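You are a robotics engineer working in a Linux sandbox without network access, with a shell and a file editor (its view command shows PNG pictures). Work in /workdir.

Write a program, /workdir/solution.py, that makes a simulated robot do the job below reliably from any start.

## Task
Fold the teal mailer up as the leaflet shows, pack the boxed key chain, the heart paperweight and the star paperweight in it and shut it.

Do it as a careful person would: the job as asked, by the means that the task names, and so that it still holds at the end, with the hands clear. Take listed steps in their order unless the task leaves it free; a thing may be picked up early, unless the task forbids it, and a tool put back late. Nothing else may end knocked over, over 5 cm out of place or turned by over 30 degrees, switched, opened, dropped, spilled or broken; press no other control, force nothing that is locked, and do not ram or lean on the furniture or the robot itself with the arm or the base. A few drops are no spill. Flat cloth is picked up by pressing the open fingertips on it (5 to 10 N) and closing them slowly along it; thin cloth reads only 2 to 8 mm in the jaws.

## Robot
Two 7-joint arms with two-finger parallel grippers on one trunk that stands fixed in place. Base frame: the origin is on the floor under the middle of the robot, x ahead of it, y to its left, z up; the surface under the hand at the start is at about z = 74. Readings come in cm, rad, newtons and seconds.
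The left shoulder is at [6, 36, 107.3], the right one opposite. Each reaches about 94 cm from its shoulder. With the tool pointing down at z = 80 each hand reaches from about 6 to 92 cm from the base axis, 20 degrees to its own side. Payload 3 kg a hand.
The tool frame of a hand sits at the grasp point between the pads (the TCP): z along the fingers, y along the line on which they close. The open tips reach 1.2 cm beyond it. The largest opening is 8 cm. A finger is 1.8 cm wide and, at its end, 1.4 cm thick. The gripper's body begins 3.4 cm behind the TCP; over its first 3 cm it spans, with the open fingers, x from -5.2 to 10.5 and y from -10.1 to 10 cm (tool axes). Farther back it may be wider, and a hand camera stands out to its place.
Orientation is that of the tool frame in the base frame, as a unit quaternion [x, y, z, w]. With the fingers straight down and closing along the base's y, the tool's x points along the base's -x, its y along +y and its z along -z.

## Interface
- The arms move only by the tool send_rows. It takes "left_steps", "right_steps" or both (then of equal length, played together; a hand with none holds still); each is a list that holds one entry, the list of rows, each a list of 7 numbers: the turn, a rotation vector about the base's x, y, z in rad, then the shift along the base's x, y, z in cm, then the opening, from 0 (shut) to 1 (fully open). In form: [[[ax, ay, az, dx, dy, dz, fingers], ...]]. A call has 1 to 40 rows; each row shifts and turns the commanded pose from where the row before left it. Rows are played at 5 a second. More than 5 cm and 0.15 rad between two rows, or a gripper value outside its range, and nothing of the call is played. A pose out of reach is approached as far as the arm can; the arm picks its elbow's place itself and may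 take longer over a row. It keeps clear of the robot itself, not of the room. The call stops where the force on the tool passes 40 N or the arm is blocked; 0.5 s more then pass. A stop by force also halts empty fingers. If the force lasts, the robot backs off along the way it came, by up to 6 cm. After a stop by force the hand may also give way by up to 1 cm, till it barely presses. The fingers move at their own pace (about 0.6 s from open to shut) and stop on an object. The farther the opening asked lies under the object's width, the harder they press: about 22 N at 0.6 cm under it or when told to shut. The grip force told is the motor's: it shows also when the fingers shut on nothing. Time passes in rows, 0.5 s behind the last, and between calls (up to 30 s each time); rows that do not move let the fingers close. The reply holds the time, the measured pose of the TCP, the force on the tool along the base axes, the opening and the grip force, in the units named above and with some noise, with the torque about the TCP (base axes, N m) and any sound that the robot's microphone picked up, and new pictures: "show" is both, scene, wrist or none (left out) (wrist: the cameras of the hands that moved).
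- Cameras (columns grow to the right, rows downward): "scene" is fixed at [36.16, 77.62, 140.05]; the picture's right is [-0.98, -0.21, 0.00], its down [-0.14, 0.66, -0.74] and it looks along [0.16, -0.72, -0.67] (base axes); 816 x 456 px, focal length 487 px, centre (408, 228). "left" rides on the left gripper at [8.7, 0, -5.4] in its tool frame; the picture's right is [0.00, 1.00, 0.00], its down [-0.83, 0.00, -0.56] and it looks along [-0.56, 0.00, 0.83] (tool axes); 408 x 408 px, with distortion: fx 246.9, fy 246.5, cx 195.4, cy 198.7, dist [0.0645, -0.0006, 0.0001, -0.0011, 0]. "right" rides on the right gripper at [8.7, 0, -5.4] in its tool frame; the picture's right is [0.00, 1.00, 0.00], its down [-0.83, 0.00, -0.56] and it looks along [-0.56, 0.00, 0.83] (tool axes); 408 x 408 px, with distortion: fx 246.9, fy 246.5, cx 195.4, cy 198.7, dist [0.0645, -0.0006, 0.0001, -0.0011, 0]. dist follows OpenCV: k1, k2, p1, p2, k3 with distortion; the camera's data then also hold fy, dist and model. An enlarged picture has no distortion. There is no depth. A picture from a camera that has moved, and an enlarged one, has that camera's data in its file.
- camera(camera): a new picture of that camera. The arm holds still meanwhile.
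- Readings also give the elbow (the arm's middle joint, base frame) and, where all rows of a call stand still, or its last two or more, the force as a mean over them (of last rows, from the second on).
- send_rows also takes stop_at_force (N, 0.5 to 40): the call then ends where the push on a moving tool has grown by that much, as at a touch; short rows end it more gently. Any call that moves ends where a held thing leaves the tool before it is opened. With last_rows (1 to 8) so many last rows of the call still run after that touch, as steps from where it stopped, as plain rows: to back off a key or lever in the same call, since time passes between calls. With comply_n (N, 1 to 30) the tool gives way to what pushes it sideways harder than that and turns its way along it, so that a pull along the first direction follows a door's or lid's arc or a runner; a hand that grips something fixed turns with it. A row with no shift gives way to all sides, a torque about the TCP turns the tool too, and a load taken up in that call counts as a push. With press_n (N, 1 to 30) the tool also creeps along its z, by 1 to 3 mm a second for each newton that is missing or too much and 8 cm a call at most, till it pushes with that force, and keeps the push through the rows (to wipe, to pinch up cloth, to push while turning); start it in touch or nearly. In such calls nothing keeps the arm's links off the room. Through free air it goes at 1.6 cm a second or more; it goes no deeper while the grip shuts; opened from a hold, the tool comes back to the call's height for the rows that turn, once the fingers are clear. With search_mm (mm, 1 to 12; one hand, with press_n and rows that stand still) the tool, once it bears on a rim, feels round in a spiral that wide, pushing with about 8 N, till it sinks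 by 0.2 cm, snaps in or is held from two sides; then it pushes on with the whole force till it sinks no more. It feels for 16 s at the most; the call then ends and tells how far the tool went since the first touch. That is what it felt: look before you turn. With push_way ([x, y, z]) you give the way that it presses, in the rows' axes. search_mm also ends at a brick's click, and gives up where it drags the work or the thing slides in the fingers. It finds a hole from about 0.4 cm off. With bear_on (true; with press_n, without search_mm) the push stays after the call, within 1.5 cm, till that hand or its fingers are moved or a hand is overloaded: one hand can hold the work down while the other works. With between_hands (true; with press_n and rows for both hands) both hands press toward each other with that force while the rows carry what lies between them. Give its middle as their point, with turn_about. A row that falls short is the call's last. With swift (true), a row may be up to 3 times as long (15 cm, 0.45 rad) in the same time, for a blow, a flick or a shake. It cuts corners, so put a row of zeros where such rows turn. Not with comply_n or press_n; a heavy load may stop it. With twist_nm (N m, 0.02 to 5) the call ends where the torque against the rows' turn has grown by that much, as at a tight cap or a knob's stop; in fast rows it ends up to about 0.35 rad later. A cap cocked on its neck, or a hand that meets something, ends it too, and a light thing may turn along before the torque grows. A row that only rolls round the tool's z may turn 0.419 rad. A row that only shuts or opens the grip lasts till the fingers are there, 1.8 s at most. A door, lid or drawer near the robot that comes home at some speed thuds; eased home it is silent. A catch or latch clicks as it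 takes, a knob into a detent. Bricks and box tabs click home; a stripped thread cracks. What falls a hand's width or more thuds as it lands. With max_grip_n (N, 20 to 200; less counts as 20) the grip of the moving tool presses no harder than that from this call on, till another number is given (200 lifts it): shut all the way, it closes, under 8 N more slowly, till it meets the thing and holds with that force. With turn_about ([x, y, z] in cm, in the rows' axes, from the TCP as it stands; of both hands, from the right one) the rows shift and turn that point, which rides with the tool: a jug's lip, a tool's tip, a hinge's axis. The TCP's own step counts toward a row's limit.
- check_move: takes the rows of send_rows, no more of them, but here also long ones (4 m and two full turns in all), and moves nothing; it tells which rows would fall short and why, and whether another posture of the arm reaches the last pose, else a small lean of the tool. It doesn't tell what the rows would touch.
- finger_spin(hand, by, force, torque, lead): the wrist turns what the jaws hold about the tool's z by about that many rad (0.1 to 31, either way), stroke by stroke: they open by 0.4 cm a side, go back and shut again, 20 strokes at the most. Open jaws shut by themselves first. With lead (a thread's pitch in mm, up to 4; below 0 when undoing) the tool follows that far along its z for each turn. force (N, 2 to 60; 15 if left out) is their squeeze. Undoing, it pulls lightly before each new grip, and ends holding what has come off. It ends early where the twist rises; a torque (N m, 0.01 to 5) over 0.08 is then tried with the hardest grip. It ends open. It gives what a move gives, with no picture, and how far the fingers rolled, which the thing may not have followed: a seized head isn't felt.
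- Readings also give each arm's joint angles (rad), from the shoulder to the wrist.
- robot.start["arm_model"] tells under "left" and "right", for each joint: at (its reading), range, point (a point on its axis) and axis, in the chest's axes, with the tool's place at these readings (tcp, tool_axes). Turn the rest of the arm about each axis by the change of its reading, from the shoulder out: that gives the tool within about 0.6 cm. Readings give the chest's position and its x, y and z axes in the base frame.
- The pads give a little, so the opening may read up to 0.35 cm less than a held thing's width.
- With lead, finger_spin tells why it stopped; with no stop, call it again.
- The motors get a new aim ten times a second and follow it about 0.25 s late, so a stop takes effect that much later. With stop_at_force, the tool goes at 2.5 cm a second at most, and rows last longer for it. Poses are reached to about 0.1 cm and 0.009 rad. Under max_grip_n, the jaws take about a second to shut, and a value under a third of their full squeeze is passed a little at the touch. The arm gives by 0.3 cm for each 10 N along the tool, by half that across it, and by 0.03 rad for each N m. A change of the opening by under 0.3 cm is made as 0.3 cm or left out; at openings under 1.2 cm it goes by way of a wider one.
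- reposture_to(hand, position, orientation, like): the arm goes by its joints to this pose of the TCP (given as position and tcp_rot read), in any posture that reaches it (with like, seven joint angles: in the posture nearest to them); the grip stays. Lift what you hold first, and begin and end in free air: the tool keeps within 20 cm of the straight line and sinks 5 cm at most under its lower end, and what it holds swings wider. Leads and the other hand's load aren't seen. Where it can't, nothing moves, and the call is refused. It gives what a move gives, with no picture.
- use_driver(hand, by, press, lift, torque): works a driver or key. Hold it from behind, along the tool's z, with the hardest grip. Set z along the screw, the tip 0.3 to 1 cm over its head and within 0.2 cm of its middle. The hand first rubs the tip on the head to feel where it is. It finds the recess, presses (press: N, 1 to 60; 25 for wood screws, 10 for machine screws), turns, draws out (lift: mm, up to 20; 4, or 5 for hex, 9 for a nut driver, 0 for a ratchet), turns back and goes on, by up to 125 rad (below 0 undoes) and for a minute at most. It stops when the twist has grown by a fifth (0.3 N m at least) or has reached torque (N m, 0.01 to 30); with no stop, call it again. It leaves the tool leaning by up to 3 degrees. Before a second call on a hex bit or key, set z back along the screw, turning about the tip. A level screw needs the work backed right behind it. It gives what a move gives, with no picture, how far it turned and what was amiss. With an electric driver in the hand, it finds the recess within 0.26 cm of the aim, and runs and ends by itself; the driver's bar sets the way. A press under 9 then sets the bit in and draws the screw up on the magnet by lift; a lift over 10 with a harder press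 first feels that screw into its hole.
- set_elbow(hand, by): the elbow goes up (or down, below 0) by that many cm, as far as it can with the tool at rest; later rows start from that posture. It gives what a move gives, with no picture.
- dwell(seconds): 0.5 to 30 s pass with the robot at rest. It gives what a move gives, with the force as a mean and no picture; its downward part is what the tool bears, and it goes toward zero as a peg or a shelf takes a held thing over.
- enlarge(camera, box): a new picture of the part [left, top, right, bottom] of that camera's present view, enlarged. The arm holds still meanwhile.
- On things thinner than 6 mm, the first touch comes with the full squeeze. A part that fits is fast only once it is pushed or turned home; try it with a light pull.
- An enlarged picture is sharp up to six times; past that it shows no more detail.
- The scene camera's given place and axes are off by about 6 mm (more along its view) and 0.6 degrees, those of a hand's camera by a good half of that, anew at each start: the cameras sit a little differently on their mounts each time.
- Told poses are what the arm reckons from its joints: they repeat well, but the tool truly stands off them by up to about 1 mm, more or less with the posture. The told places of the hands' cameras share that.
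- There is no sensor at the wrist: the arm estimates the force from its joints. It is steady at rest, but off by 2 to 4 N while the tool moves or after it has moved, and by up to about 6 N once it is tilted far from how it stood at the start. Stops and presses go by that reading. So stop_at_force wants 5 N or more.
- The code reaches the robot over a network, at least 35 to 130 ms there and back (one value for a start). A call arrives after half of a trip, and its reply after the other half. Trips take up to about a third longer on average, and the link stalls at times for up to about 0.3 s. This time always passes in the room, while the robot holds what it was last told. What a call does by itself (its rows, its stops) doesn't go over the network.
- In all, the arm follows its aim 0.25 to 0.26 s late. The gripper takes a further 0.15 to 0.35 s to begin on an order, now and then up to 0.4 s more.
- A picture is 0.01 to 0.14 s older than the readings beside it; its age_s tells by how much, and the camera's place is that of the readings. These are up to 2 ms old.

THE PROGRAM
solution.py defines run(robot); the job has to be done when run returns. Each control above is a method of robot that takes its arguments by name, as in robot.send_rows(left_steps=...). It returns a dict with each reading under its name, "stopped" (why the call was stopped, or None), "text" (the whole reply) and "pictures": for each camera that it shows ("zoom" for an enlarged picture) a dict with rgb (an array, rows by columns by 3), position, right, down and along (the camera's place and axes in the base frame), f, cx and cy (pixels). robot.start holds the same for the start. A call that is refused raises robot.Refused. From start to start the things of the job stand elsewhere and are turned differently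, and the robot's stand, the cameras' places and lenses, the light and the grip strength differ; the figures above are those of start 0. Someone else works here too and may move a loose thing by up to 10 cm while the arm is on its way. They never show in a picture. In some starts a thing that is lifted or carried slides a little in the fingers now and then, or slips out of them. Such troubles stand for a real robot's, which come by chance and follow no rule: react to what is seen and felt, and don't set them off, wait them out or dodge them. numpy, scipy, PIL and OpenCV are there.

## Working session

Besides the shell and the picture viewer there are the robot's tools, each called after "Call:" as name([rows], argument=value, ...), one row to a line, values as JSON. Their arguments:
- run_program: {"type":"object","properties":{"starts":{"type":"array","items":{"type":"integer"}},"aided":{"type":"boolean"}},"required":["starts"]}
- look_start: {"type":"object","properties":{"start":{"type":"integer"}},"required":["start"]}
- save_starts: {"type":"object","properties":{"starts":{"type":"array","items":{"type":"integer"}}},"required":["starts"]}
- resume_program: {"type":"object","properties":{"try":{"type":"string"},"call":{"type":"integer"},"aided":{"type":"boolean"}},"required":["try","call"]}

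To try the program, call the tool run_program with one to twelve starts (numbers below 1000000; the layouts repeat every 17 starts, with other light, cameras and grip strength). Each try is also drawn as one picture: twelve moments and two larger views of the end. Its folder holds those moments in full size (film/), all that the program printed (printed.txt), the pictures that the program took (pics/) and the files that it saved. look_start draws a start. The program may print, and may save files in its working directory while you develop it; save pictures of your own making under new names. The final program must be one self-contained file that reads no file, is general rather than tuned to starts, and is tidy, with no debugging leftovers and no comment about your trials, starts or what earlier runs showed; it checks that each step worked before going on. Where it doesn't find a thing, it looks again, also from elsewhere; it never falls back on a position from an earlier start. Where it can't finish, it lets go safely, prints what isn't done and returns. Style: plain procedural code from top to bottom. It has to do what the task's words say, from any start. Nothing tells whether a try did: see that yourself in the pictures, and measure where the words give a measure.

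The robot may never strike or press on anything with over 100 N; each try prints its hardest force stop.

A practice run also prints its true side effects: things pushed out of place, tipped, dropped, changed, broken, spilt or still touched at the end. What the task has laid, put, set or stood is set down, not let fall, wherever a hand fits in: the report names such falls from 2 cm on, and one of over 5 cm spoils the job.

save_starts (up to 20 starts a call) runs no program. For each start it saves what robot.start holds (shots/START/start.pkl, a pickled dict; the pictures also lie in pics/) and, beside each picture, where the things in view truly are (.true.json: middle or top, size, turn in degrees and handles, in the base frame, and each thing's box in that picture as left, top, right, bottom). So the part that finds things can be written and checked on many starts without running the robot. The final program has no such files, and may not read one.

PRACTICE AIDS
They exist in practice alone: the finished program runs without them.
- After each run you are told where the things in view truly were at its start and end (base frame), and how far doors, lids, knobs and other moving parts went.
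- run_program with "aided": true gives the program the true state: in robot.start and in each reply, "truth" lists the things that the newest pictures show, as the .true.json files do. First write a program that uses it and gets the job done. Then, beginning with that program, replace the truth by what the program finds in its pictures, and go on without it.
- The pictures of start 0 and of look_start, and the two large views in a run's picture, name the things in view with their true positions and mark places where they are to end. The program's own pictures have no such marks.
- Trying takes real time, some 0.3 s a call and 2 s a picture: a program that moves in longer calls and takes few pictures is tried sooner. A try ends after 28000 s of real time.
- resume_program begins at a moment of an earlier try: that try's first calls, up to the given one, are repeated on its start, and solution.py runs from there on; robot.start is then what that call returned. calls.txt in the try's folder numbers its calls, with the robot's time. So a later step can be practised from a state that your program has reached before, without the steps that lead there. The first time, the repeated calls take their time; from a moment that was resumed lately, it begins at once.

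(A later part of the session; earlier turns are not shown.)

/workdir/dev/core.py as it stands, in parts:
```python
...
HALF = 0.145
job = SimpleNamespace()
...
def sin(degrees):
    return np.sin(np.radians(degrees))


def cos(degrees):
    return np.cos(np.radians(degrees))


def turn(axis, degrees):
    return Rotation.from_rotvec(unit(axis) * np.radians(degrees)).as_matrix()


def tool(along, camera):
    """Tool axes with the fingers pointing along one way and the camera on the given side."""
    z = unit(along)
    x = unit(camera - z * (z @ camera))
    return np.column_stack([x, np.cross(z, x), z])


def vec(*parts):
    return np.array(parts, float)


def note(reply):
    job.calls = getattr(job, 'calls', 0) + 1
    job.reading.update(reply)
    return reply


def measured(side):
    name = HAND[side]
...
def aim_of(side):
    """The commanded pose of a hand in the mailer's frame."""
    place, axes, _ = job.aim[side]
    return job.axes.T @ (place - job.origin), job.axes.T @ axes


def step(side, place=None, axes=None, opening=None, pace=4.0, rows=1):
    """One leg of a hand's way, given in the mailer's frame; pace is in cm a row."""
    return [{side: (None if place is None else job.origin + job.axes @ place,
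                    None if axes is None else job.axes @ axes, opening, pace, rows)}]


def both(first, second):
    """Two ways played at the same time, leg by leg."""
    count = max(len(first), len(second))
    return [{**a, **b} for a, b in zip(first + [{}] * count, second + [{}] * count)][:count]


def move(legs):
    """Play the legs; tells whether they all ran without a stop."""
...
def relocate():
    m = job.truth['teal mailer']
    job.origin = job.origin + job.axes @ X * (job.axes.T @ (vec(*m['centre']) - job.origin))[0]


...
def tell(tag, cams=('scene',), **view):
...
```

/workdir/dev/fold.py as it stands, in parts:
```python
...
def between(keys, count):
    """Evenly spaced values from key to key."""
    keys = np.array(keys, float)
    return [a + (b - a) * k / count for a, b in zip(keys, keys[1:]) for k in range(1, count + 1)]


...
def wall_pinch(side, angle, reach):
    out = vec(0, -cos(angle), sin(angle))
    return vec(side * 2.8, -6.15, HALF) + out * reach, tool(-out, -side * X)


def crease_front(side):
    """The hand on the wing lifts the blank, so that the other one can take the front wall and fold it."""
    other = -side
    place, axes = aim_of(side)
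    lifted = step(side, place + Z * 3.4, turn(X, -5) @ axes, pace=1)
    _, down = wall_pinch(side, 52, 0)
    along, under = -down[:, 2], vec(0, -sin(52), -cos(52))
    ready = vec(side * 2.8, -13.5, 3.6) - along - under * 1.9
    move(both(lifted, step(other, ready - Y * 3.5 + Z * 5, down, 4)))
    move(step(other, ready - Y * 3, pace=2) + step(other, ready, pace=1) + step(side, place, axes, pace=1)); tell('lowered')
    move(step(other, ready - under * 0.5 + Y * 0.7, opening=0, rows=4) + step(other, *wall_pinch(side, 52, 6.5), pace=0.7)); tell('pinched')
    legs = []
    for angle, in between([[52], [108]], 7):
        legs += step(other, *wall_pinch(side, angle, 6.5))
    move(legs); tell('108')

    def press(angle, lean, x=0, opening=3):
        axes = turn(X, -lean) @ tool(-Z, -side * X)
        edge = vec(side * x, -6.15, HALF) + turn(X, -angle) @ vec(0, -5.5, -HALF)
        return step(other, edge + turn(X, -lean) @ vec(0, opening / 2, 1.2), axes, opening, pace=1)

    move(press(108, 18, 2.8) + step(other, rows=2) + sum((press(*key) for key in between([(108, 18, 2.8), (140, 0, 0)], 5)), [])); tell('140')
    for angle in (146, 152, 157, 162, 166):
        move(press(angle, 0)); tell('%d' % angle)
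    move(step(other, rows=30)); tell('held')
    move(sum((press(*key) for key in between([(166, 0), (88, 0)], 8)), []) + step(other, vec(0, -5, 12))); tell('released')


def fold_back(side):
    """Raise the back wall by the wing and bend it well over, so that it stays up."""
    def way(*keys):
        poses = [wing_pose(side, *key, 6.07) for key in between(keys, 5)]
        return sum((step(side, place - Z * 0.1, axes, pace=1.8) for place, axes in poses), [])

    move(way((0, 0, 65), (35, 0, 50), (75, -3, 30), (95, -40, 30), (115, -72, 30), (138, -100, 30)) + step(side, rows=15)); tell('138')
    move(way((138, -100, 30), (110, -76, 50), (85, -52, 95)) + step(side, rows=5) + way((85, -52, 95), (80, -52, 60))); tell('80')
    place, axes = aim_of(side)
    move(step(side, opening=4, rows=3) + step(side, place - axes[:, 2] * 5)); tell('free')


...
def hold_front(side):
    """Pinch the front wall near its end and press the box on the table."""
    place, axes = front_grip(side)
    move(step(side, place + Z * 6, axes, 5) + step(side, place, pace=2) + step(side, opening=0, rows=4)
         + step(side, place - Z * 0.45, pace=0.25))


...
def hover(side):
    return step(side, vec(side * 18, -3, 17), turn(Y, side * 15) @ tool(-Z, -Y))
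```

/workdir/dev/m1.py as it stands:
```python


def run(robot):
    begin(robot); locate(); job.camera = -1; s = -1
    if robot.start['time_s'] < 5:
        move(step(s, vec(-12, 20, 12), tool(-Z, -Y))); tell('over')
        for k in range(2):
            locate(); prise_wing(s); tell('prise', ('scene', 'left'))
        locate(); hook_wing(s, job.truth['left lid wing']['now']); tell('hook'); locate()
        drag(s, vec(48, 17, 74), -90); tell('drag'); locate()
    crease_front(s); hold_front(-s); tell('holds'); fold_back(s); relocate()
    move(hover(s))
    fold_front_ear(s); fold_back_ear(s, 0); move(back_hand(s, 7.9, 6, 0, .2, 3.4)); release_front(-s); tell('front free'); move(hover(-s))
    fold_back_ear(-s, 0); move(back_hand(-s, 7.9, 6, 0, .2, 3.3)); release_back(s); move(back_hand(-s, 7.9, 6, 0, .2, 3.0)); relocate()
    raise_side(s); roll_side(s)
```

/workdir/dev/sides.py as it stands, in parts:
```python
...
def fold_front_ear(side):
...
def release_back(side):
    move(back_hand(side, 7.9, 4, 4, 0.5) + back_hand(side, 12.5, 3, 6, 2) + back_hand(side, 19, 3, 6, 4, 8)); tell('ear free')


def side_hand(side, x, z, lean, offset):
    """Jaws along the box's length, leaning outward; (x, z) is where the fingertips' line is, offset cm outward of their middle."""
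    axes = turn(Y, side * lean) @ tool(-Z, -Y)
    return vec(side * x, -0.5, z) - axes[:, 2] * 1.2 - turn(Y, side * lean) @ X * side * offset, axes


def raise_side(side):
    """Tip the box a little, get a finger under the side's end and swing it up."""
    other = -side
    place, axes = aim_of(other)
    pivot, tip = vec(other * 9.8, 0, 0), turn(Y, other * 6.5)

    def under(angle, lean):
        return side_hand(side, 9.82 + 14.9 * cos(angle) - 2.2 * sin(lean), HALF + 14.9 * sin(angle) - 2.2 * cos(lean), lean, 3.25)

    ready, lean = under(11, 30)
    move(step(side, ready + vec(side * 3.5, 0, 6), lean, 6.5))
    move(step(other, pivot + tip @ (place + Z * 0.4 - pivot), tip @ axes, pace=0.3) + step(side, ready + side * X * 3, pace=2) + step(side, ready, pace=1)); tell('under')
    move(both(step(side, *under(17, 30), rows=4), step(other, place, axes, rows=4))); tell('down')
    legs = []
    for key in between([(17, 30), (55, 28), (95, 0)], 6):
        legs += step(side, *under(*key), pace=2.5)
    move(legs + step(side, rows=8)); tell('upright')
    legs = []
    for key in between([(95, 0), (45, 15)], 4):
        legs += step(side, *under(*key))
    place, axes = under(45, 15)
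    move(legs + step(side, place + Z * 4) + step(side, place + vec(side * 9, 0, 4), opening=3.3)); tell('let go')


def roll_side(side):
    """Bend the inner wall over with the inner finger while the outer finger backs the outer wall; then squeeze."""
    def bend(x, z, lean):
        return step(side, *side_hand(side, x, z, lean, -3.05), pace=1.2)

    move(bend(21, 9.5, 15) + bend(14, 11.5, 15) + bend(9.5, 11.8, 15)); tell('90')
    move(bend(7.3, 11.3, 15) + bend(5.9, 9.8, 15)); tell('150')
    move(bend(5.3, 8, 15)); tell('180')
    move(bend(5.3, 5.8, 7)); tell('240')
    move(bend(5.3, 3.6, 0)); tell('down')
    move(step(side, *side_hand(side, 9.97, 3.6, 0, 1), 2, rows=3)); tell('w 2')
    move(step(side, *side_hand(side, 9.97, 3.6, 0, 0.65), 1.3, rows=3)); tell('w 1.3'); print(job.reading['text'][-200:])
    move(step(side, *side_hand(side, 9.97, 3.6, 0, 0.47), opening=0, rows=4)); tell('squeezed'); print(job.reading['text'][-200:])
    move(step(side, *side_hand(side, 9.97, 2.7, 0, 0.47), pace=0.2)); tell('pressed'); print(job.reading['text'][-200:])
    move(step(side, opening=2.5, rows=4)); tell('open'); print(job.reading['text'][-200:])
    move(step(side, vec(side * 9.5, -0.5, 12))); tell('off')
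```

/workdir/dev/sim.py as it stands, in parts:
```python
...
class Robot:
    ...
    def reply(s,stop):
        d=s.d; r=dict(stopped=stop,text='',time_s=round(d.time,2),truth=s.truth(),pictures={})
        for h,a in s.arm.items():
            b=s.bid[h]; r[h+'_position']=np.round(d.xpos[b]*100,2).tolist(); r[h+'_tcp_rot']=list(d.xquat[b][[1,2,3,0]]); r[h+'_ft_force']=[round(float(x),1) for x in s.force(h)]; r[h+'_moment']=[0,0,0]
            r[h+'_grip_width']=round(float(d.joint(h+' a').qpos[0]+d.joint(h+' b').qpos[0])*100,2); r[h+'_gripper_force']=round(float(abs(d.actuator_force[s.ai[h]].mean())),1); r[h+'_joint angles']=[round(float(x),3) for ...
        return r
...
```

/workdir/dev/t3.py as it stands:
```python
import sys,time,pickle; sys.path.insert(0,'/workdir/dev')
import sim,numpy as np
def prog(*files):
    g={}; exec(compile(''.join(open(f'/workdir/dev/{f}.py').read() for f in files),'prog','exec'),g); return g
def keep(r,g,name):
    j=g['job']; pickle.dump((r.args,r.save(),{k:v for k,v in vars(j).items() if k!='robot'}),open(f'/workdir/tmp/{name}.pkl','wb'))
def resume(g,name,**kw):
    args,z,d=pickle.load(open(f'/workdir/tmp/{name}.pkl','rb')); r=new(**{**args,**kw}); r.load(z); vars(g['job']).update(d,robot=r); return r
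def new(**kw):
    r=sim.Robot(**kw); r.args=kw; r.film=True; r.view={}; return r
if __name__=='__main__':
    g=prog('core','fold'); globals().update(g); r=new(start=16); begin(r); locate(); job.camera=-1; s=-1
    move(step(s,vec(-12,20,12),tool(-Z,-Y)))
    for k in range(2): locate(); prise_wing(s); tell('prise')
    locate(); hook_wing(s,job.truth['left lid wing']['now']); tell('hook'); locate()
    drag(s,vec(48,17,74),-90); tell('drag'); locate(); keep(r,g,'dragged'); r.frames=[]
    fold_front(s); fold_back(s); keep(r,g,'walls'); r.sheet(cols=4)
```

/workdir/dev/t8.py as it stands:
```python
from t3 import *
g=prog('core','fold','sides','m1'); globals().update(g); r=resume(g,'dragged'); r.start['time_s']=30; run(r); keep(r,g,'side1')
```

```bash
cd /workdir/dev; python - <<'E'
s=open('fold.py').read()
s=s.replace("between([[52], [108]], 7)","between([[52], [122]], 8)").replace("tell('108')","tell('122')")
s=s.replace("return vec(side * 2.8, -6.15, HALF) + out * reach, tool(-out, -side * X)","return vec(side * 2.8, -6.15, HALF) + out * reach, tool(-out + side * X * 0.25, -side * X)")
s=s.replace("along, under = -down[:, 2], vec(0, -sin(52), -cos(52))","along, under = vec(0, -cos(52), sin(52)), vec(0, -sin(52), -cos(52))")
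s=s.replace("def press(angle, lean, x=0, opening=3):\n        axes = turn(X, -lean) @ tool(-Z, -side * X)","def press(angle, lean, opening=3):\n        axes = turn(X, -lean) @ tool(-Z + side * X * 0.25, -side * X)").replace("edge = vec(side * x, -6.15, HALF)","edge = vec(side * 2.8, -6.15, HALF)")
s=s.replace("vec(0, opening / 2, 1.2)","vec(0, opening / 2, 1.38)")
s=s.replace("move(press(108, 18, 2.8) + step(other, rows=2) + sum((press(*key) for key in between([(108, 18, 2.8), (140, 0, 0)], 5)), []))","move(press(122, 32) + step(other, rows=2) + sum((press(*key) for key in between([(122, 32), (140, 0)], 5)), []))")
s=s.replace("move(way((138, -100, 30), (110, -76, 50), (85, -52, 95)) + step(side, rows=5) + way((85, -52, 95), (80, -52, 60))); tell('80')","move(way((138, -100, 30), (110, -76, 30), (80, -45, 33))); tell('80')")
open('fold.py','w').write(s)
E
python t8.py | cut -c1-200 | sed 's/R.palm>r lid wing:.//; s/R.bracket>r lid wing:.//' | grep -v '^$' | head -30; cat core.py fold.py sides.py m1.py > ../solution.py
```

```text
#2  38 lowered: d -0.0,0.1,1.3 0/7 | F2 B4 lid3 | L -1,-0,4 w0.27 R -0,-0,0 w4.01 R.palm>table:0
#3  40 pinched: d -0.0,-0.2,0.5 0/3 | F47 lid-0 | L 1,-5,4 w0.27 R -1,3,0 w0.27 R.shank>front wall:6 R.palm>table:8
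#4  44 122: d 0.1,0.1,0.5 0/3 | F120 | L 0,2,4 w0.27 R 1,-5,1 w0.27 
#5  46 140: d 0.1,0.2,0.2 1/1 | F137 B1 lfe-2 rfe-2 | L -1,4,4 w0.27 R 0,-4,1 w3.08 
#6  47 146: d 0.1,0.3,0.1 1/0 | F141 lfe-10 rfe-10 | L -1,4,4 w0.27 R 0,-7,4 w3.15 
#7  48 152: d 0.1,0.3,0.1 1/0 | F146 lfe-24 rfe-24 | L -1,4,4 w0.27 R 0,-7,8 w3.16 
#8  48 157: d 0.1,0.3,0.1 1/0 | F152 lfe-40 rfe-40 | L -1,3,4 w0.27 R 0,-5,7 w3.11 
#9  49 162: d 0.1,0.3,0.1 1/0 | F158 lfe-54 rfe-54 | L -1,3,4 w0.27 R -0,-4,6 w3.08 
#10  50 166: d 0.1,0.3,0.1 1/0 | F163 lfe-63 rfe-63 | L -1,3,4 w0.27 R -0,-3,6 w3.07 
#11  56 held: d 0.1,0.3,0.1 1/0 |  | L -1,3,3 w0.27 R -0,-2,5 w3.05 
#12  59 released: d 0.1,0.2,0.2 1/0 | F96 lfe-36 rfe-36 | L -1,2,3 w0.27 R 0,0,0 w3.00 
#13  62 holds: d 0.1,0.1,0.2 1/0 | F86 | L 0,-1,3 w0.27 R -1,2,14 w0.27 
#15  72 138: d 0.1,-0.0,0.1 1/0 | B136 lid-100 lfe-33 lw29 rfe-33 | L -4,-1,6 w0.27 R -0,1,11 w0.27 
#16  75 80: d 0.1,0.0,0.1 1/0 | B78 lid-44 lw34 | L -2,0,3 w0.27 R -0,1,11 w0.27 
#17  76 free: d 0.1,0.0,0.2 1/0 | B71 lid-51 | L 0,0,0 w4.00 R -0,1,11 w0.27 
#19  80 ear ready: d -0.0,0.0,0.2 1/0 |  | L 0,0,0 w-0.32 R -0,1,10 w0.27 [l q4 0.6]
#20  86 ear in: d 0.1,0.1,0.2 0/0 | B68 lid-54 lfe159 lw32 | L -1,1,0 w-0.33 R 0,1,9 w0.27 L.shank>l front ear:2 [arms 2.1] [l q4 1.1]
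#21  88 ear free: d 0.1,0.1,0.2 0/0 | lfe94 rfe-31 | L 0,0,0 w-0.32 R 0,2,9 w0.27 
#22  92 ear ready: d 0.1,0.1,0.2 0/0 |  | L 0,0,0 w-0.32 R 0,2,8 w0.27 
#23  94 ear 40: d -0.0,-0.0,0.2 1/0 | B86 lid-56 lfe92 lbe48 | L -1,1,0 w-0.33 R 0,1,8 w0.27 
#24  96 ear 100: d 0.0,0.0,0.2 1/0 | B72 lbe110 | L -1,0,0 w6.50 R 0,1,7 w0.27 
#25  98 ear 130: d 0.1,0.2,0.2 -0/0 | B67 lbe128 | L -1,-0,0 w5.51 R 0,2,7 w0.27 L.palm>l lid wing:0
#26 100 ear squeezed: d 0.1,0.0,0.1 0/0 | B87 lid-73 lbe180 lw35 | L -2,2,1 w0.28 R 1,1,7 w0.27 L.shank>back wall:2 L.bracket>l lid wing:2
#28 104 front free: d 0.1,0.0,0.2 0/0 | lfe90 | L -2,2,12 w0.28 R 0,0,0 w3.00 L.bracket>l lid wing:1
#30 111 ear ready: d 0.1,-0.0,0.2 -0/0 | F88 | L -1,2,12 w0.28 R -0,-0,1 w-0.32 L.bracket>l lid wing:1 R.bump>heart paperweight:1
#31 112 ear 40: d -0.2,-0.5,0.2 -3/0 | rbe37 | L -1,0,11 w0.28 R 1,1,0 w-0.33 L.bracket>l lid wing:1
#32 115 ear 100: d -0.1,-0.3,0.2 -2/0 | rbe119 rw14 | L -2,1,11 w0.28 R 4,-0,-1 w6.50 L.bracket>l lid wing:3 
#33 116 ear 130: d 0.1,0.0,0.3 0/1 | lfe88 rbe142 rw20 | L -4,2,12 w0.28 R 4,-1,-1 w5.52 L.bracket>l lid wing:3 
#34 119 ear squeezed: d 0.1,-0.0,0.3 -0/1 | rbe180 rw22 | L -3,1,12 w0.28 R 2,-1,-2 w0.28 L.bracket>l lid wing:4 
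#36 122 ear free: d 0.0,-0.0,0.1 -0/0 | lbe107 | L 0,0,0 w6.00 R 2,-0,5 w0.28 L.bracket>l lid wing:3  
```

```bash
cd /workdir/dev; sed -i 's/tool(-out + side \* X \* 0.25, -side \* X)/tool(-out + side * X * 0.25 * (angle - 52) \/ 70, -side * X)/' fold.py; python t8.py | cut -c1-120 | sed -n '1,4p;$p'; cat core.py fold.py sides.py m1.py > ../solution.py
```

```text
#2  38 lowered: d -0.0,0.1,1.3 0/7 | F2 B4 lid3 | L -1,-0,4 w0.27 R -0,-0,-0 w4.01 R.shank>front wall:0
#3  40 pinched: d -0.0,-0.2,0.6 0/4 | F46 lid-0 | L -0,-6,5 w0.27 R -1,4,0 w0.28 R.shank>front wall:4
#4  44 122: d -0.0,0.1,0.6 0/4 | F120 | L 0,3,3 w0.27 R 0,-6,1 w0.27 
#5  46 140: d 0.1,0.2,0.2 1/1 | F137 B1 lfe-2 rfe-2 | L -1,4,4 w0.27 R 0,-4,1 w3.08 
#53 153 off: d 0.0,-0.1,0.2 0/0 |  | L 0,0,0 w2.50 R 2,-0,10 w0.28 R.palm>r lid wing:3 R.bracket>r lid wing:4
```

Call:
resume_program(try="032_start16", call=23, aided=true)

```text
start 16: the program crashed; ended at 167 s after 96 calls; force stops 1, the hardest at 40 N; side effects: mailer back is still touched; mailer right back ear is still touched; mailer left roll is still touched; picture: runs/040_start16/film.png
truly, at the start (base frame, cm): teal mailer middle [47.7, 18.1, 74.1], turned -97.0 degrees; boxed key chain middle [43.9, -17.2, 74.8], turned -28.0 degrees; teal mailer inside top [48.1, 18.1, 74.3], turned -97.0 degrees; heart paperweight middle [59.8, -3.9, 74.8], turned 58.0 degrees; star paperweight middle [68.2, -5.8, 74.8], turned -126.0 degrees; teal mailer left back ear middle [58.7, 29.2, 74.1], turned to 0.0 degrees (shut 90.0, open 0.0); teal mailer back wall middle [57.4, 17.0, 74.1], turned to -0.0 degrees (shut 90.0, open 0.0); teal mailer left lid wing middle [68.3, 27.2, 74.1], turned to 0.0 degrees (shut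 90.0, open 0.0); teal mailer left outer wall middle [49.2, 31.5, 74.1], turned to 0.0 degrees (shut 90.0, open 0.0); teal mailer lid middle [67.0, 15.8, 74.1], turned to -0.0 degrees (shut 90.0, open 0.0); teal mailer left wall top middle [49.7, 35.5, 74.1], turned to 0.0 degrees (shut 90.0, open 0.0); teal mailer left inner wall middle [50.2, 39.4, 74.1], turned to 0.0 degrees (shut 90.0, open 0.0); teal mailer tuck flap middle [76.2, 14.7, 74.1], turned to -0.0 degrees (shut 90.0, open 0.0); teal mailer left front ear middle [39.5, 31.4, 74.1], turned to -0.0 degrees (shut 90.0, open 0.0); teal mailer right back ear middle [55.8, 4.8, 74.1], turned to 0.0 degrees (shut 90.0, open 0.0); teal mailer right lid wing middle [65.6, 4.5, 74.1], turned to 0.0 degrees (shut 90.0, open 0.0)
truly, at the end (base frame, cm): teal mailer middle [48.5, 17.2, 74.2], turned -92.0 degrees; boxed key chain middle [43.9, -17.2, 74.8], turned -28.0 degrees; teal mailer inside top [48.9, 17.2, 74.3], turned -92.0 degrees; teal mailer right back ear middle [54.2, 10.3, 77.7], turned to 172.0 degrees (shut 90.0, open 0.0); teal mailer left inner wall middle [48.8, 26.3, 77.8], turned to 87.6 degrees (shut 90.0, open 0.0); teal mailer left outer wall middle [48.8, 27.0, 77.8], turned to 89.6 degrees (shut 90.0, open 0.0); teal mailer left front ear middle [45.3, 26.8, 77.8], turned to 89.5 degrees (shut 90.0, open 0.0); teal mailer left wall top middle [48.8, 26.7, 81.4], turned to 91.8 degrees (shut 90.0, open 0.0); teal mailer left back ear middle [52.3, 26.6, 77.8], turned to 89.5 degrees (shut 90.0, open 0.0); teal mailer back wall middle [54.8, 17.0, 77.8], turned to 88.1 degrees (shut 90.0, open 0.0); teal mailer right outer wall middle [48.1, 3.7, 74.2], turned to 0.1 degrees (shut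 90.0, open 0.0); teal mailer right lid wing middle [59.4, 5.4, 85.0], turned to 1.4 degrees (shut 90.0, open 0.0); teal mailer front wall middle [42.2, 17.4, 77.8], turned to 87.8 degrees (shut 90.0, open 0.0); teal mailer lid middle [59.7, 16.8, 85.0], turned to -52.0 degrees (shut 90.0, open 0.0); teal mailer left lid wing middle [59.2, 27.8, 86.2], turned to 33.6 degrees (shut 90.0, open 0.0); teal mailer right inner wall middle [47.8, -4.2, 74.2], turned to 0.4 degrees (shut 90.0, open 0.0)
truly, parts that move: teal mailer left back ear turns from 90 (shut) to 0 (open) degrees: 0 at the start, -0.8 to 172 on the way, 89.5 at the end; teal mailer back wall turns from 90 (shut) to 0 (open) degrees: -0 at the start, -0.7 to 134.8 on the way, 88.1 at the end; teal mailer left lid wing turns from 90 (shut) to 0 (open) degrees: 0 at the start, 0 to 64.7 on the way, 33.6 at the end; teal mailer left outer wall turns from 90 (shut) to 0 (open) degrees: 0 at the start, -0.2 to 90.6 on the way, 89.6 at the end; teal mailer lid turns from 90 (shut) to 0 (open) degrees: -0 at the start, -97.3 to 3.9 on the way, -52 at the end; teal mailer left wall top turns from 90 (shut) to 0 (open) degrees: 0 at the start, 0 to 98.8 on the way, 91.8 at the end; teal mailer left inner wall turns from 90 (shut) to 0 (open) degrees: 0 at the start, 0 to 87.6 on the way, 87.6 at the end; teal mailer tuck flap turns from 90 (shut) to 0 (open) degrees: -0 at the start, -0 to 1.1 on the way, 0.8 at the end
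-0,-1,15 w0.58 R -1,-0,-1 w2.99 
#55 122 ear ready: d 0.2,0.3,0.2 1/0 |  | L 1,-1,15 w0.58 R -0,-0,-0 w0.00 
#57 124 ear 40: d 0.2,0.3,0.2 1/0 | rbe55 | L 0,-1,15 w0.58 R -0,1,-1 w0.00 
#59 127 ear 100: d 0.2,0.4,0.2 2/0 | rbe114 | L 0,0,16 w0.58 R 2,-1,-1 w6.50 
#61 128 ear 130: d 0.2,0.4,0.2 2/0 | rbe137 | L 1,1,16 w0.58 R 1,-1,-0 w5.51 
#63 131 ear squeezed: d 0.1,0.1,0.2 0/0 | rbe172 | L -0,-0,14 w0.58 R 2,1,-1 w0.65 
#66 134 ear free: d -0.1,0.3,0.2 -1/0 | lbe104 | L 0,1,1 w5.98 R 1,2,11 w0.59 
#70 141 under: d 0.0,0.3,0.2 -1/0 | lt9 li9 | L -6,-2,1 w6.53 R 4,-0,1 w0.58 
#72 142 down: d 0.2,0.6,0.1 -2/0 | lo2 li14 | L -5,-0,2 w6.52 R 12,-0,18 w0.58 
#74 147 upright: d 0.0,0.6,0.2 -2/0 | lo88 lt14 li7 | L -1,-0,0 w6.48 R 9,-1,17 w0.58 
#76 150 let go: d -0.1,0.6,0.2 -2/0 | lt8 li2 | L 0,-1,0 w3.28 R 4,0,17 w0.58 
#78 154 90: d -0.1,0.6,0.2 -2/0 | lt12 li5 | L -1,-0,-0 w3.26 R 5,0,17 w0.58 
#80 155 150: d -0.1,0.6,0.2 -2/0 | lo91 lt50 li13 lfe96 | L -3,-2,1 w3.24 R 5,-1,17 w0.58 
#82 156 180: d -0.1,0.6,0.1 -2/0 | lt68 | L -3,-4,18 w3.28 R 5,-0,16 w0.58 
#84 158 240: d -0.1,0.6,0.1 -2/0 | lbe98 B88 lt88 li39 | L -5,0,6 w3.33 R 3,-1,17 w0.58 
#86 159 down: d -0.1,0.6,0.1 -2/0 | lbe93 lt99 li49 | L -5,1,4 w3.37 R 3,1,17 w0.58 
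#88 160 w 2: d -0.1,0.6,0.1 -2/0 | lbe91 lt96 | L -3,-1,5 w2.14 R 4,0,16 w0.58 
#90 162 w 1.3: d -0.1,0.6,0.2 -2/0 | lt80 lfe90 | L 1,-4,6 w1.67 R 4,1,16 w0.58 
taken
#92 164 squeezed: d -0.1,0.6,0.1 -2/0 | lt72 | L -2,-1,5 w0.92 R 5,1,16 w0.58 
taken
#94 166 pressed: d -0.1,0.6,0.1 -2/0 |  | L -4,-9,31 w0.92 R 4,2,15 w0.58 
taken
stopped: stopped in row 1 (left hand): the force on the tool passed its limit at 40 N (the readings are from after the stop); the commanded pose is now the measured one
#96 167 STOP: d -0.1,0.6,0.1 -2/0 | lt92 | L -1,-0,1 w2.50 R 1,0,-0 w0.58 
Traceback (most recent call last):
  File "solution.py", line 388, in run
    raise_side(s); roll_side(s)
                   ~~~~~~~~~^^^
  File "solution.py", line 372, in roll_side
    move(step(side, opening=2.5, rows=4)); tell('open'); print(job.reading['text'][-200:])
    ~~~~^^^^^^^^^^^^^^^^^^^^^^^^^^^^^^^^^
  File "solution.py", line 104, in move
    tell('STOP'); raise Failed('stop')
                  ^^^^^^^^^^^^^^^^^^^^
<run_path>.Failed: stop
```

```bash
cd /workdir; head -26 runs/040_start16/printed.txt | cut -c1-130; ls runs/040_start16/film runs/040_start16/pics | tail -30 | tr '\n' ' '; python - <<'E'
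import cv2,glob
import numpy as np
f=sorted(glob.glob('/workdir/runs/040_start16/pics/*scene.png'))
cv2.imwrite('/workdir/tmp/a.png',np.hstack([cv2.imread(x)[60:420, 180:620] for x in (f[-13],f[-12],f[-1])]))
E
```

```text
#3  42 lowered: d 0.0,0.2,1.4 0/7 | lw64 lid4 B3 | L -0,-0,4 w0.23 R 1,-1,-1 w4.01 
#5  44 pinched: d 0.0,0.2,0.3 0/1 | lid0 B1 F49 | L -1,1,3 w0.23 R 1,-1,-0 w0.29 
#7  48 122: d 0.0,0.1,0.1 0/0 | F121 | L 0,0,3 w0.23 R -0,-1,2 w0.29 
#9  50 140: d 0.2,0.3,0.2 1/0 | F136 | L 0,4,2 w0.23 R 1,-5,3 w3.04 
#11  52 146: d 0.2,0.3,0.1 1/0 | F139 lfe-5 | L -0,4,2 w0.23 R 2,-8,7 w3.08 
#13  52 152: d 0.2,0.3,0.1 1/0 | F142 lfe-10 | L -0,4,2 w0.23 R 4,-10,13 w3.11 
#15  53 157: d 0.2,0.3,0.1 1/0 | F145 lfe-17 rfe-17 | L 0,4,2 w0.23 R 6,-11,17 w3.13 
#17  54 162: d 0.1,0.4,0.1 1/0 | F148 lfe-24 rfe-24 | L 0,5,2 w0.23 R 7,-12,21 w3.13 
#19  55 166: d 0.1,0.4,0.1 1/0 | F150 lfe-30 rfe-30 | L 0,5,2 w0.23 R 8,-14,24 w3.17 
#21  62 held: d 0.1,0.4,0.1 1/0 | F160 lfe-68 rfe-68 | L 0,5,2 w0.23 R 0,-4,8 w3.02 
#23  65 released: d 0.2,0.1,0.2 0/0 | F94 lfe-34 rfe-34 | L -1,-1,3 w0.23 R 1,-1,-0 w2.97 
#25  69 holds: d 0.2,0.1,0.1 0/0 | F87 | L -1,0,3 w0.23 R 3,-1,12 w0.29 
#28  80 138: d -0.0,-0.2,0.1 1/0 | lw27 lid-97 B135 | L -4,-1,10 w0.23 R 3,-2,11 w0.29 
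#30  83 80: d 0.1,-0.1,0.1 1/0 | lw33 lid-42 B77 | L -0,1,1 w0.23 R 2,-2,12 w0.29 
#32  85 free: d 0.1,-0.1,0.2 0/0 | B64 | L 0,1,1 w4.03 R 2,-2,11 w0.29 
#35  89 ear ready: d 0.0,0.0,0.2 0/0 | lid-48 | L -0,-1,0 w0.00 R 3,-2,13 w0.29 
#37  94 ear in: d 0.1,0.1,0.2 -1/0 | lfe161 | L -1,2,1 w0.00 R 0,-1,11 w0.29 
#39  96 ear free: d 0.1,0.1,0.2 -1/0 | lfe90 | L 1,-0,-0 w0.00 R 1,-0,10 w0.29 
#41 101 ear ready: d 0.1,0.1,0.2 0/0 |  | L 1,0,0 w0.00 R -0,-0,11 w0.29 
#43 103 ear 40: d 0.1,0.1,0.2 0/0 | lbe48 B88 | L -0,1,1 w0.00 R 1,-1,11 w0.29 
#45 106 ear 100: d 0.0,0.1,0.2 0/0 | lbe109 B61 | L -1,0,1 w6.50 R 1,-1,11 w0.29 
#47 108 ear 130: d 0.0,0.1,0.1 0/0 | lbe128 B58 | L -1,-0,1 w5.51 R 0,-0,11 w0.29 
#49 111 ear squeezed: d 0.0,0.0,0.1 0/0 | lbe172 lid-52 B86 | L -0,-1,4 w0.59 R 0,-1,11 w0.29 
#52 114 front free: d 0.1,0.2,0.2 1/0 |  | L -0,-1,15 w0.58 R -1,-0,-1 w2.99 
#55 122 ear ready: d 0.2,0.3,0.2 1/0 |  | L 1,-1,15 w0.58 R -0,-0,-0 w0.00 
#57 124 ear 40: d 0.2,0.3,0.2 1/0 | rbe55 | L 0,-1,15 w0.58 R -0,1,-1 w0.00 
102_scene.json 102_scene.png 106_scene.json 106_scene.png 108_scene.json 108_scene.png 110_scene.json 110_scene.png 112_scene.json 112_scene.png 114_scene.json 114_scene.png 116_scene.json 116_scene.png 118_scene.json 118_scene.png 120_scene.json 120_scene.png 122_scene.json 122_scene.png 124_scene.json 124_scene.png 126_scene.json 126_scene.png 128_scene.json 128_scene.png 130_scene.json 130_scene.png 132_scene.json 132_scene.png 
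```

View /workdir/tmp/a.png

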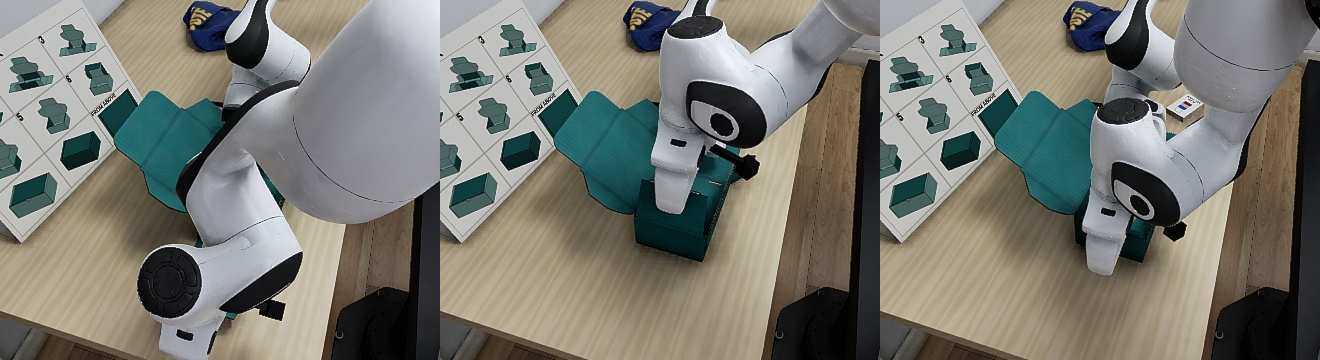

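```bash
cd /workdir/dev; python - <<'E'
s=open('sides.py').read()
a=s.index("def raise_side")
s=s[:a]+'''def raise_side(side):
    """The other hand lifts the box, so that a finger gets under the side's end and can swing it up."""
    other = -side
    place, axes = aim_of(other)

    def under(angle, lean):
        return side_hand(side, 9.82 + 14.9 * cos(angle) - 2.2 * sin(lean), HALF + 14.9 * sin(angle) - 2.2 * cos(lean), lean, 3.25)

    ready, lean = under(11, 30)
    move(step(side, ready + vec(side * 3.5, 0, 6), lean, 6.5))
    move(step(other, place + Z * 4.2, pace=0.7) + step(side, ready + side * X * 3, pace=2)); tell('lifted')
    move(step(side, ready, pace=1)); tell('under')
    move(both(step(side, *under(17, 30), rows=6), step(other, place + Z * 0.8, rows=6)) + step(other, place, pace=0.3)); tell('down')
    legs = []
    for key in between([(17, 30), (55, 28), (95, 0)], 6):
        legs += step(side, *under(*key), pace=2.5)
    move(legs + step(side, rows=8)); tell('upright')
    legs = []
    for key in between([(95, 0), (45, 15)], 4):
        legs += step(side, *under(*key))
    place, axes = under(45, 15)
    move(legs + step(side, place + Z * 4) + step(side, place + vec(side * 9, 0, 4), opening=3.3)); tell('let go')


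def roll_side(side):
    """Bend the inner wall over with the inner finger while the outer finger backs the outer wall; then squeeze."""
    def bend(x, z, lean):
        return step(side, *side_hand(side, x, z, lean, -3.05), pace=1.2)

    def straddle(z, opening):
        return step(side, *side_hand(side, 9.97, z, 0, max(opening, 0.94) / 2), opening, pace=0.3, rows=3)

    move(bend(21, 9.5, 15) + bend(14, 11.5, 15) + bend(9.5, 11.8, 15)); tell('90')
    move(bend(7.3, 11.3, 17) + bend(6.5, 9.8, 20) + bend(6.5, 7.9, 20)); tell('180')
    move(bend(5.5, 7.6, 20) + bend(5.3, 5.8, 8)); tell('240')
    move(bend(5.3, 3.6, 0)); tell('down')
    move(straddle(3.4, 2) + straddle(3.4, 1.3)); tell('w 1.3')
    move(straddle(3.4, 0) + step(side, rows=2)); tell('squeezed')
    move(straddle(2.8, 0)); tell('pressed')
    move(step(side, opening=2.5, rows=4)); tell('open')
    move(step(side, vec(side * 9.5, -0.5, 12), pace=2)); tell('off')
'''
open('sides.py','w').write(s)
s=open('core.py').read()
s=s.replace("    job.reading.update(reply)\n","    job.reading.update(reply)\n    for line in reply.get('text', '').split('\\n'):\n        if any(w in line for w in ('click', 'sound', 'heard', 'thud')): print('   ', line[:150])\n")
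open('core.py','w').write(s)
s=open('m1.py').read()
s+='''    keep1()
    move(hover(s)); hold_front(s); tell('holds'); release_back(-s); move(hover(-s)); relocate()
    fold_front_ear(-s); raise_side(-s); roll_side(-s)


def keep1():
    pass
'''
open('m1.py','w').write(s)
E
python t8.py | cut -c1-170 | sed 's/R.palm>r lid wing:.//; s/R.bracket>r lid wing:.//' | grep -v '^$' | tail -32
```

```text
#40 130 under: d 0.9,0.1,2.2 -0/10 | B82 lid-61 lo8 lt2 li2 rw10 | L -9,-2,0 w6.67 R 8,2,0 w0.28  
#41 132 down: d 0.2,-0.2,0.2 1/0 | B87 lw31 lt7 li7 | L -1,0,0 w6.52 R 4,0,13 w0.28  
#42 137 upright: d 0.2,-0.2,0.2 1/0 | lid-66 lbe104 lo89 rw15 | L -0,0,1 w6.51 R 4,0,12 w0.28  
#43 139 let go: d 0.2,-0.2,0.2 1/0 | lo48 lt0 li0 | L 0,0,0 w3.30 R 4,0,12 w0.28  
#44 143 90: d 0.2,-0.2,0.2 1/0 | lid-68 lo88 lt5 li4 rw17 | L -0,0,0 w3.29 R 4,0,11 w0.28   L.shank>l inner wall:1
#45 145 180: d 0.2,-0.2,0.1 1/0 | lfe90 lt86 li17 | L 0,0,4 w3.34 R 4,0,11 w0.28  
#46 146 240: d 0.2,-0.2,0.1 1/0 | lbe94 lo90 lt97 li35 | L 1,0,3 w3.33 R 4,-1,11 w0.28  
#47 147 down: d 0.2,-0.2,0.1 1/0 | lbe91 li56 | L 1,-0,1 w3.33 R 4,-0,11 w0.28  
#48 149 w 1.3: d 0.1,-0.2,0.1 1/0 | lbe90 lt89 li82 | L 6,1,4 w1.64 R 0,-1,10 w0.28  
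#49 150 squeezed: d 0.1,-0.2,0.1 1/0 | lt81 li100 | L 3,1,5 w0.89 R 1,-1,10 w0.28  
#50 152 pressed: d 0.1,-0.2,0.1 1/0 | lt82 li98 | L 3,1,22 w0.90 R 1,-1,10 w0.28  
#51 153 open: d 0.1,-0.2,0.1 1/0 | lt92 li87 | L 1,0,10 w2.50 R 1,-1,10 w0.28   L.palm>l wall top:5
#52 154 off: d 0.1,-0.2,0.2 1/0 | lid-70 | L 0,0,0 w2.50 R 1,-1,10 w0.28  
#54 160 holds: d 0.0,-0.1,0.1 0/0 | rw19 | L -2,-3,13 w0.27 R 1,-0,9 w0.28  
#55 162 ear free: d -0.2,0.2,0.2 2/0 | F86 B85 lid-53 lt89 li90 rbe107 rw6 | L -2,-2,12 w0.27 R 0,0,0 w6.00 
#57 167 ear ready: d 0.0,0.2,0.2 2/0 |  | L -1,-2,11 w0.27 R 0,0,0 w-0.32 [arms 2.7]
#58 173 ear in: d 0.0,0.1,0.2 2/0 | B83 lid-55 rfe162 rbe104 | L -1,-2,10 w0.27 R 1,1,0 w-0.33 R.shank>r front ear:2 [arms 2.3]
#59 174 ear free: d 0.1,0.1,0.2 2/0 | rfe96 | L -1,-2,10 w0.27 R 0,0,0 w-0.32 
#61 178 lifted: d 0.1,0.1,3.6 1/3 | F83 | L 0,0,-1 w0.27 R 0,0,0 w6.50 
#62 180 under: d -0.1,0.1,3.5 1/3 |  | L -2,-0,-1 w0.27 R 2,0,-0 w6.53 R.shank>r inner wall:2
#63 182 down: d 0.2,0.2,0.2 1/0 | F85 rfe94 rbe103 ro11 rt7 ri7 | L -0,-0,9 w0.27 R 0,-0,-0 w6.51 R.shank>r inner wall:2
#64 186 upright: d 0.2,0.2,0.2 1/0 | lid-57 ro90 rt9 | L -0,-0,8 w0.27 R 1,-0,0 w6.52 R.shank>r inner wall:1 [arms 2.5]
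#65 189 let go: d 0.2,0.2,0.2 1/0 | ro49 rt0 ri0 | L -0,-0,8 w0.27 R 0,0,0 w3.30 R.shank>r inner wall:0
#66 192 90: d 0.2,0.2,0.2 1/0 | lt88 li92 rfe92 ro90 rt4 ri4 | L -0,0,8 w0.27 R 0,-0,-0 w3.29 R.shank>r inner wall:1
#67 194 180: d 0.2,0.2,0.1 1/0 | rfe96 ro88 rt80 ri18 | L -1,-0,7 w0.27 R -0,-0,3 w3.33 
#68 196 240: d 0.1,0.2,0.1 1/0 | rbe95 ro91 rt82 ri46 | L -1,-0,7 w0.27 R 2,0,3 w3.38 
#69 196 down: d 0.1,0.2,0.1 1/0 | rfe94 rbe93 rt90 ri58 | L -1,-0,7 w0.27 R 1,-0,2 w3.37 [arms 3.0]
#70 198 w 1.3: d 0.0,0.2,0.1 1/0 | rfe90 rbe90 rt88 ri83 | L -3,-0,7 w0.27 R -1,-0,2 w1.58 
#71 200 squeezed: d -0.0,0.2,0.1 1/0 | lt81 li98 rt81 ri100 | L -4,-0,6 w0.27 R 1,-0,3 w0.89 
#72 201 pressed: d 0.0,0.2,0.1 1/0 |  | L -4,-0,6 w0.27 R 1,-0,20 w0.89 
#73 202 open: d 0.0,0.2,0.1 1/0 | ri98 | L -4,-0,6 w0.27 R -0,-0,9 w2.50 R.palm>r wall top:5
#74 204 off: d 0.0,0.2,0.1 1/0 |  | L -4,-0,6 w0.27 R 0,0,0 w2.50 
```

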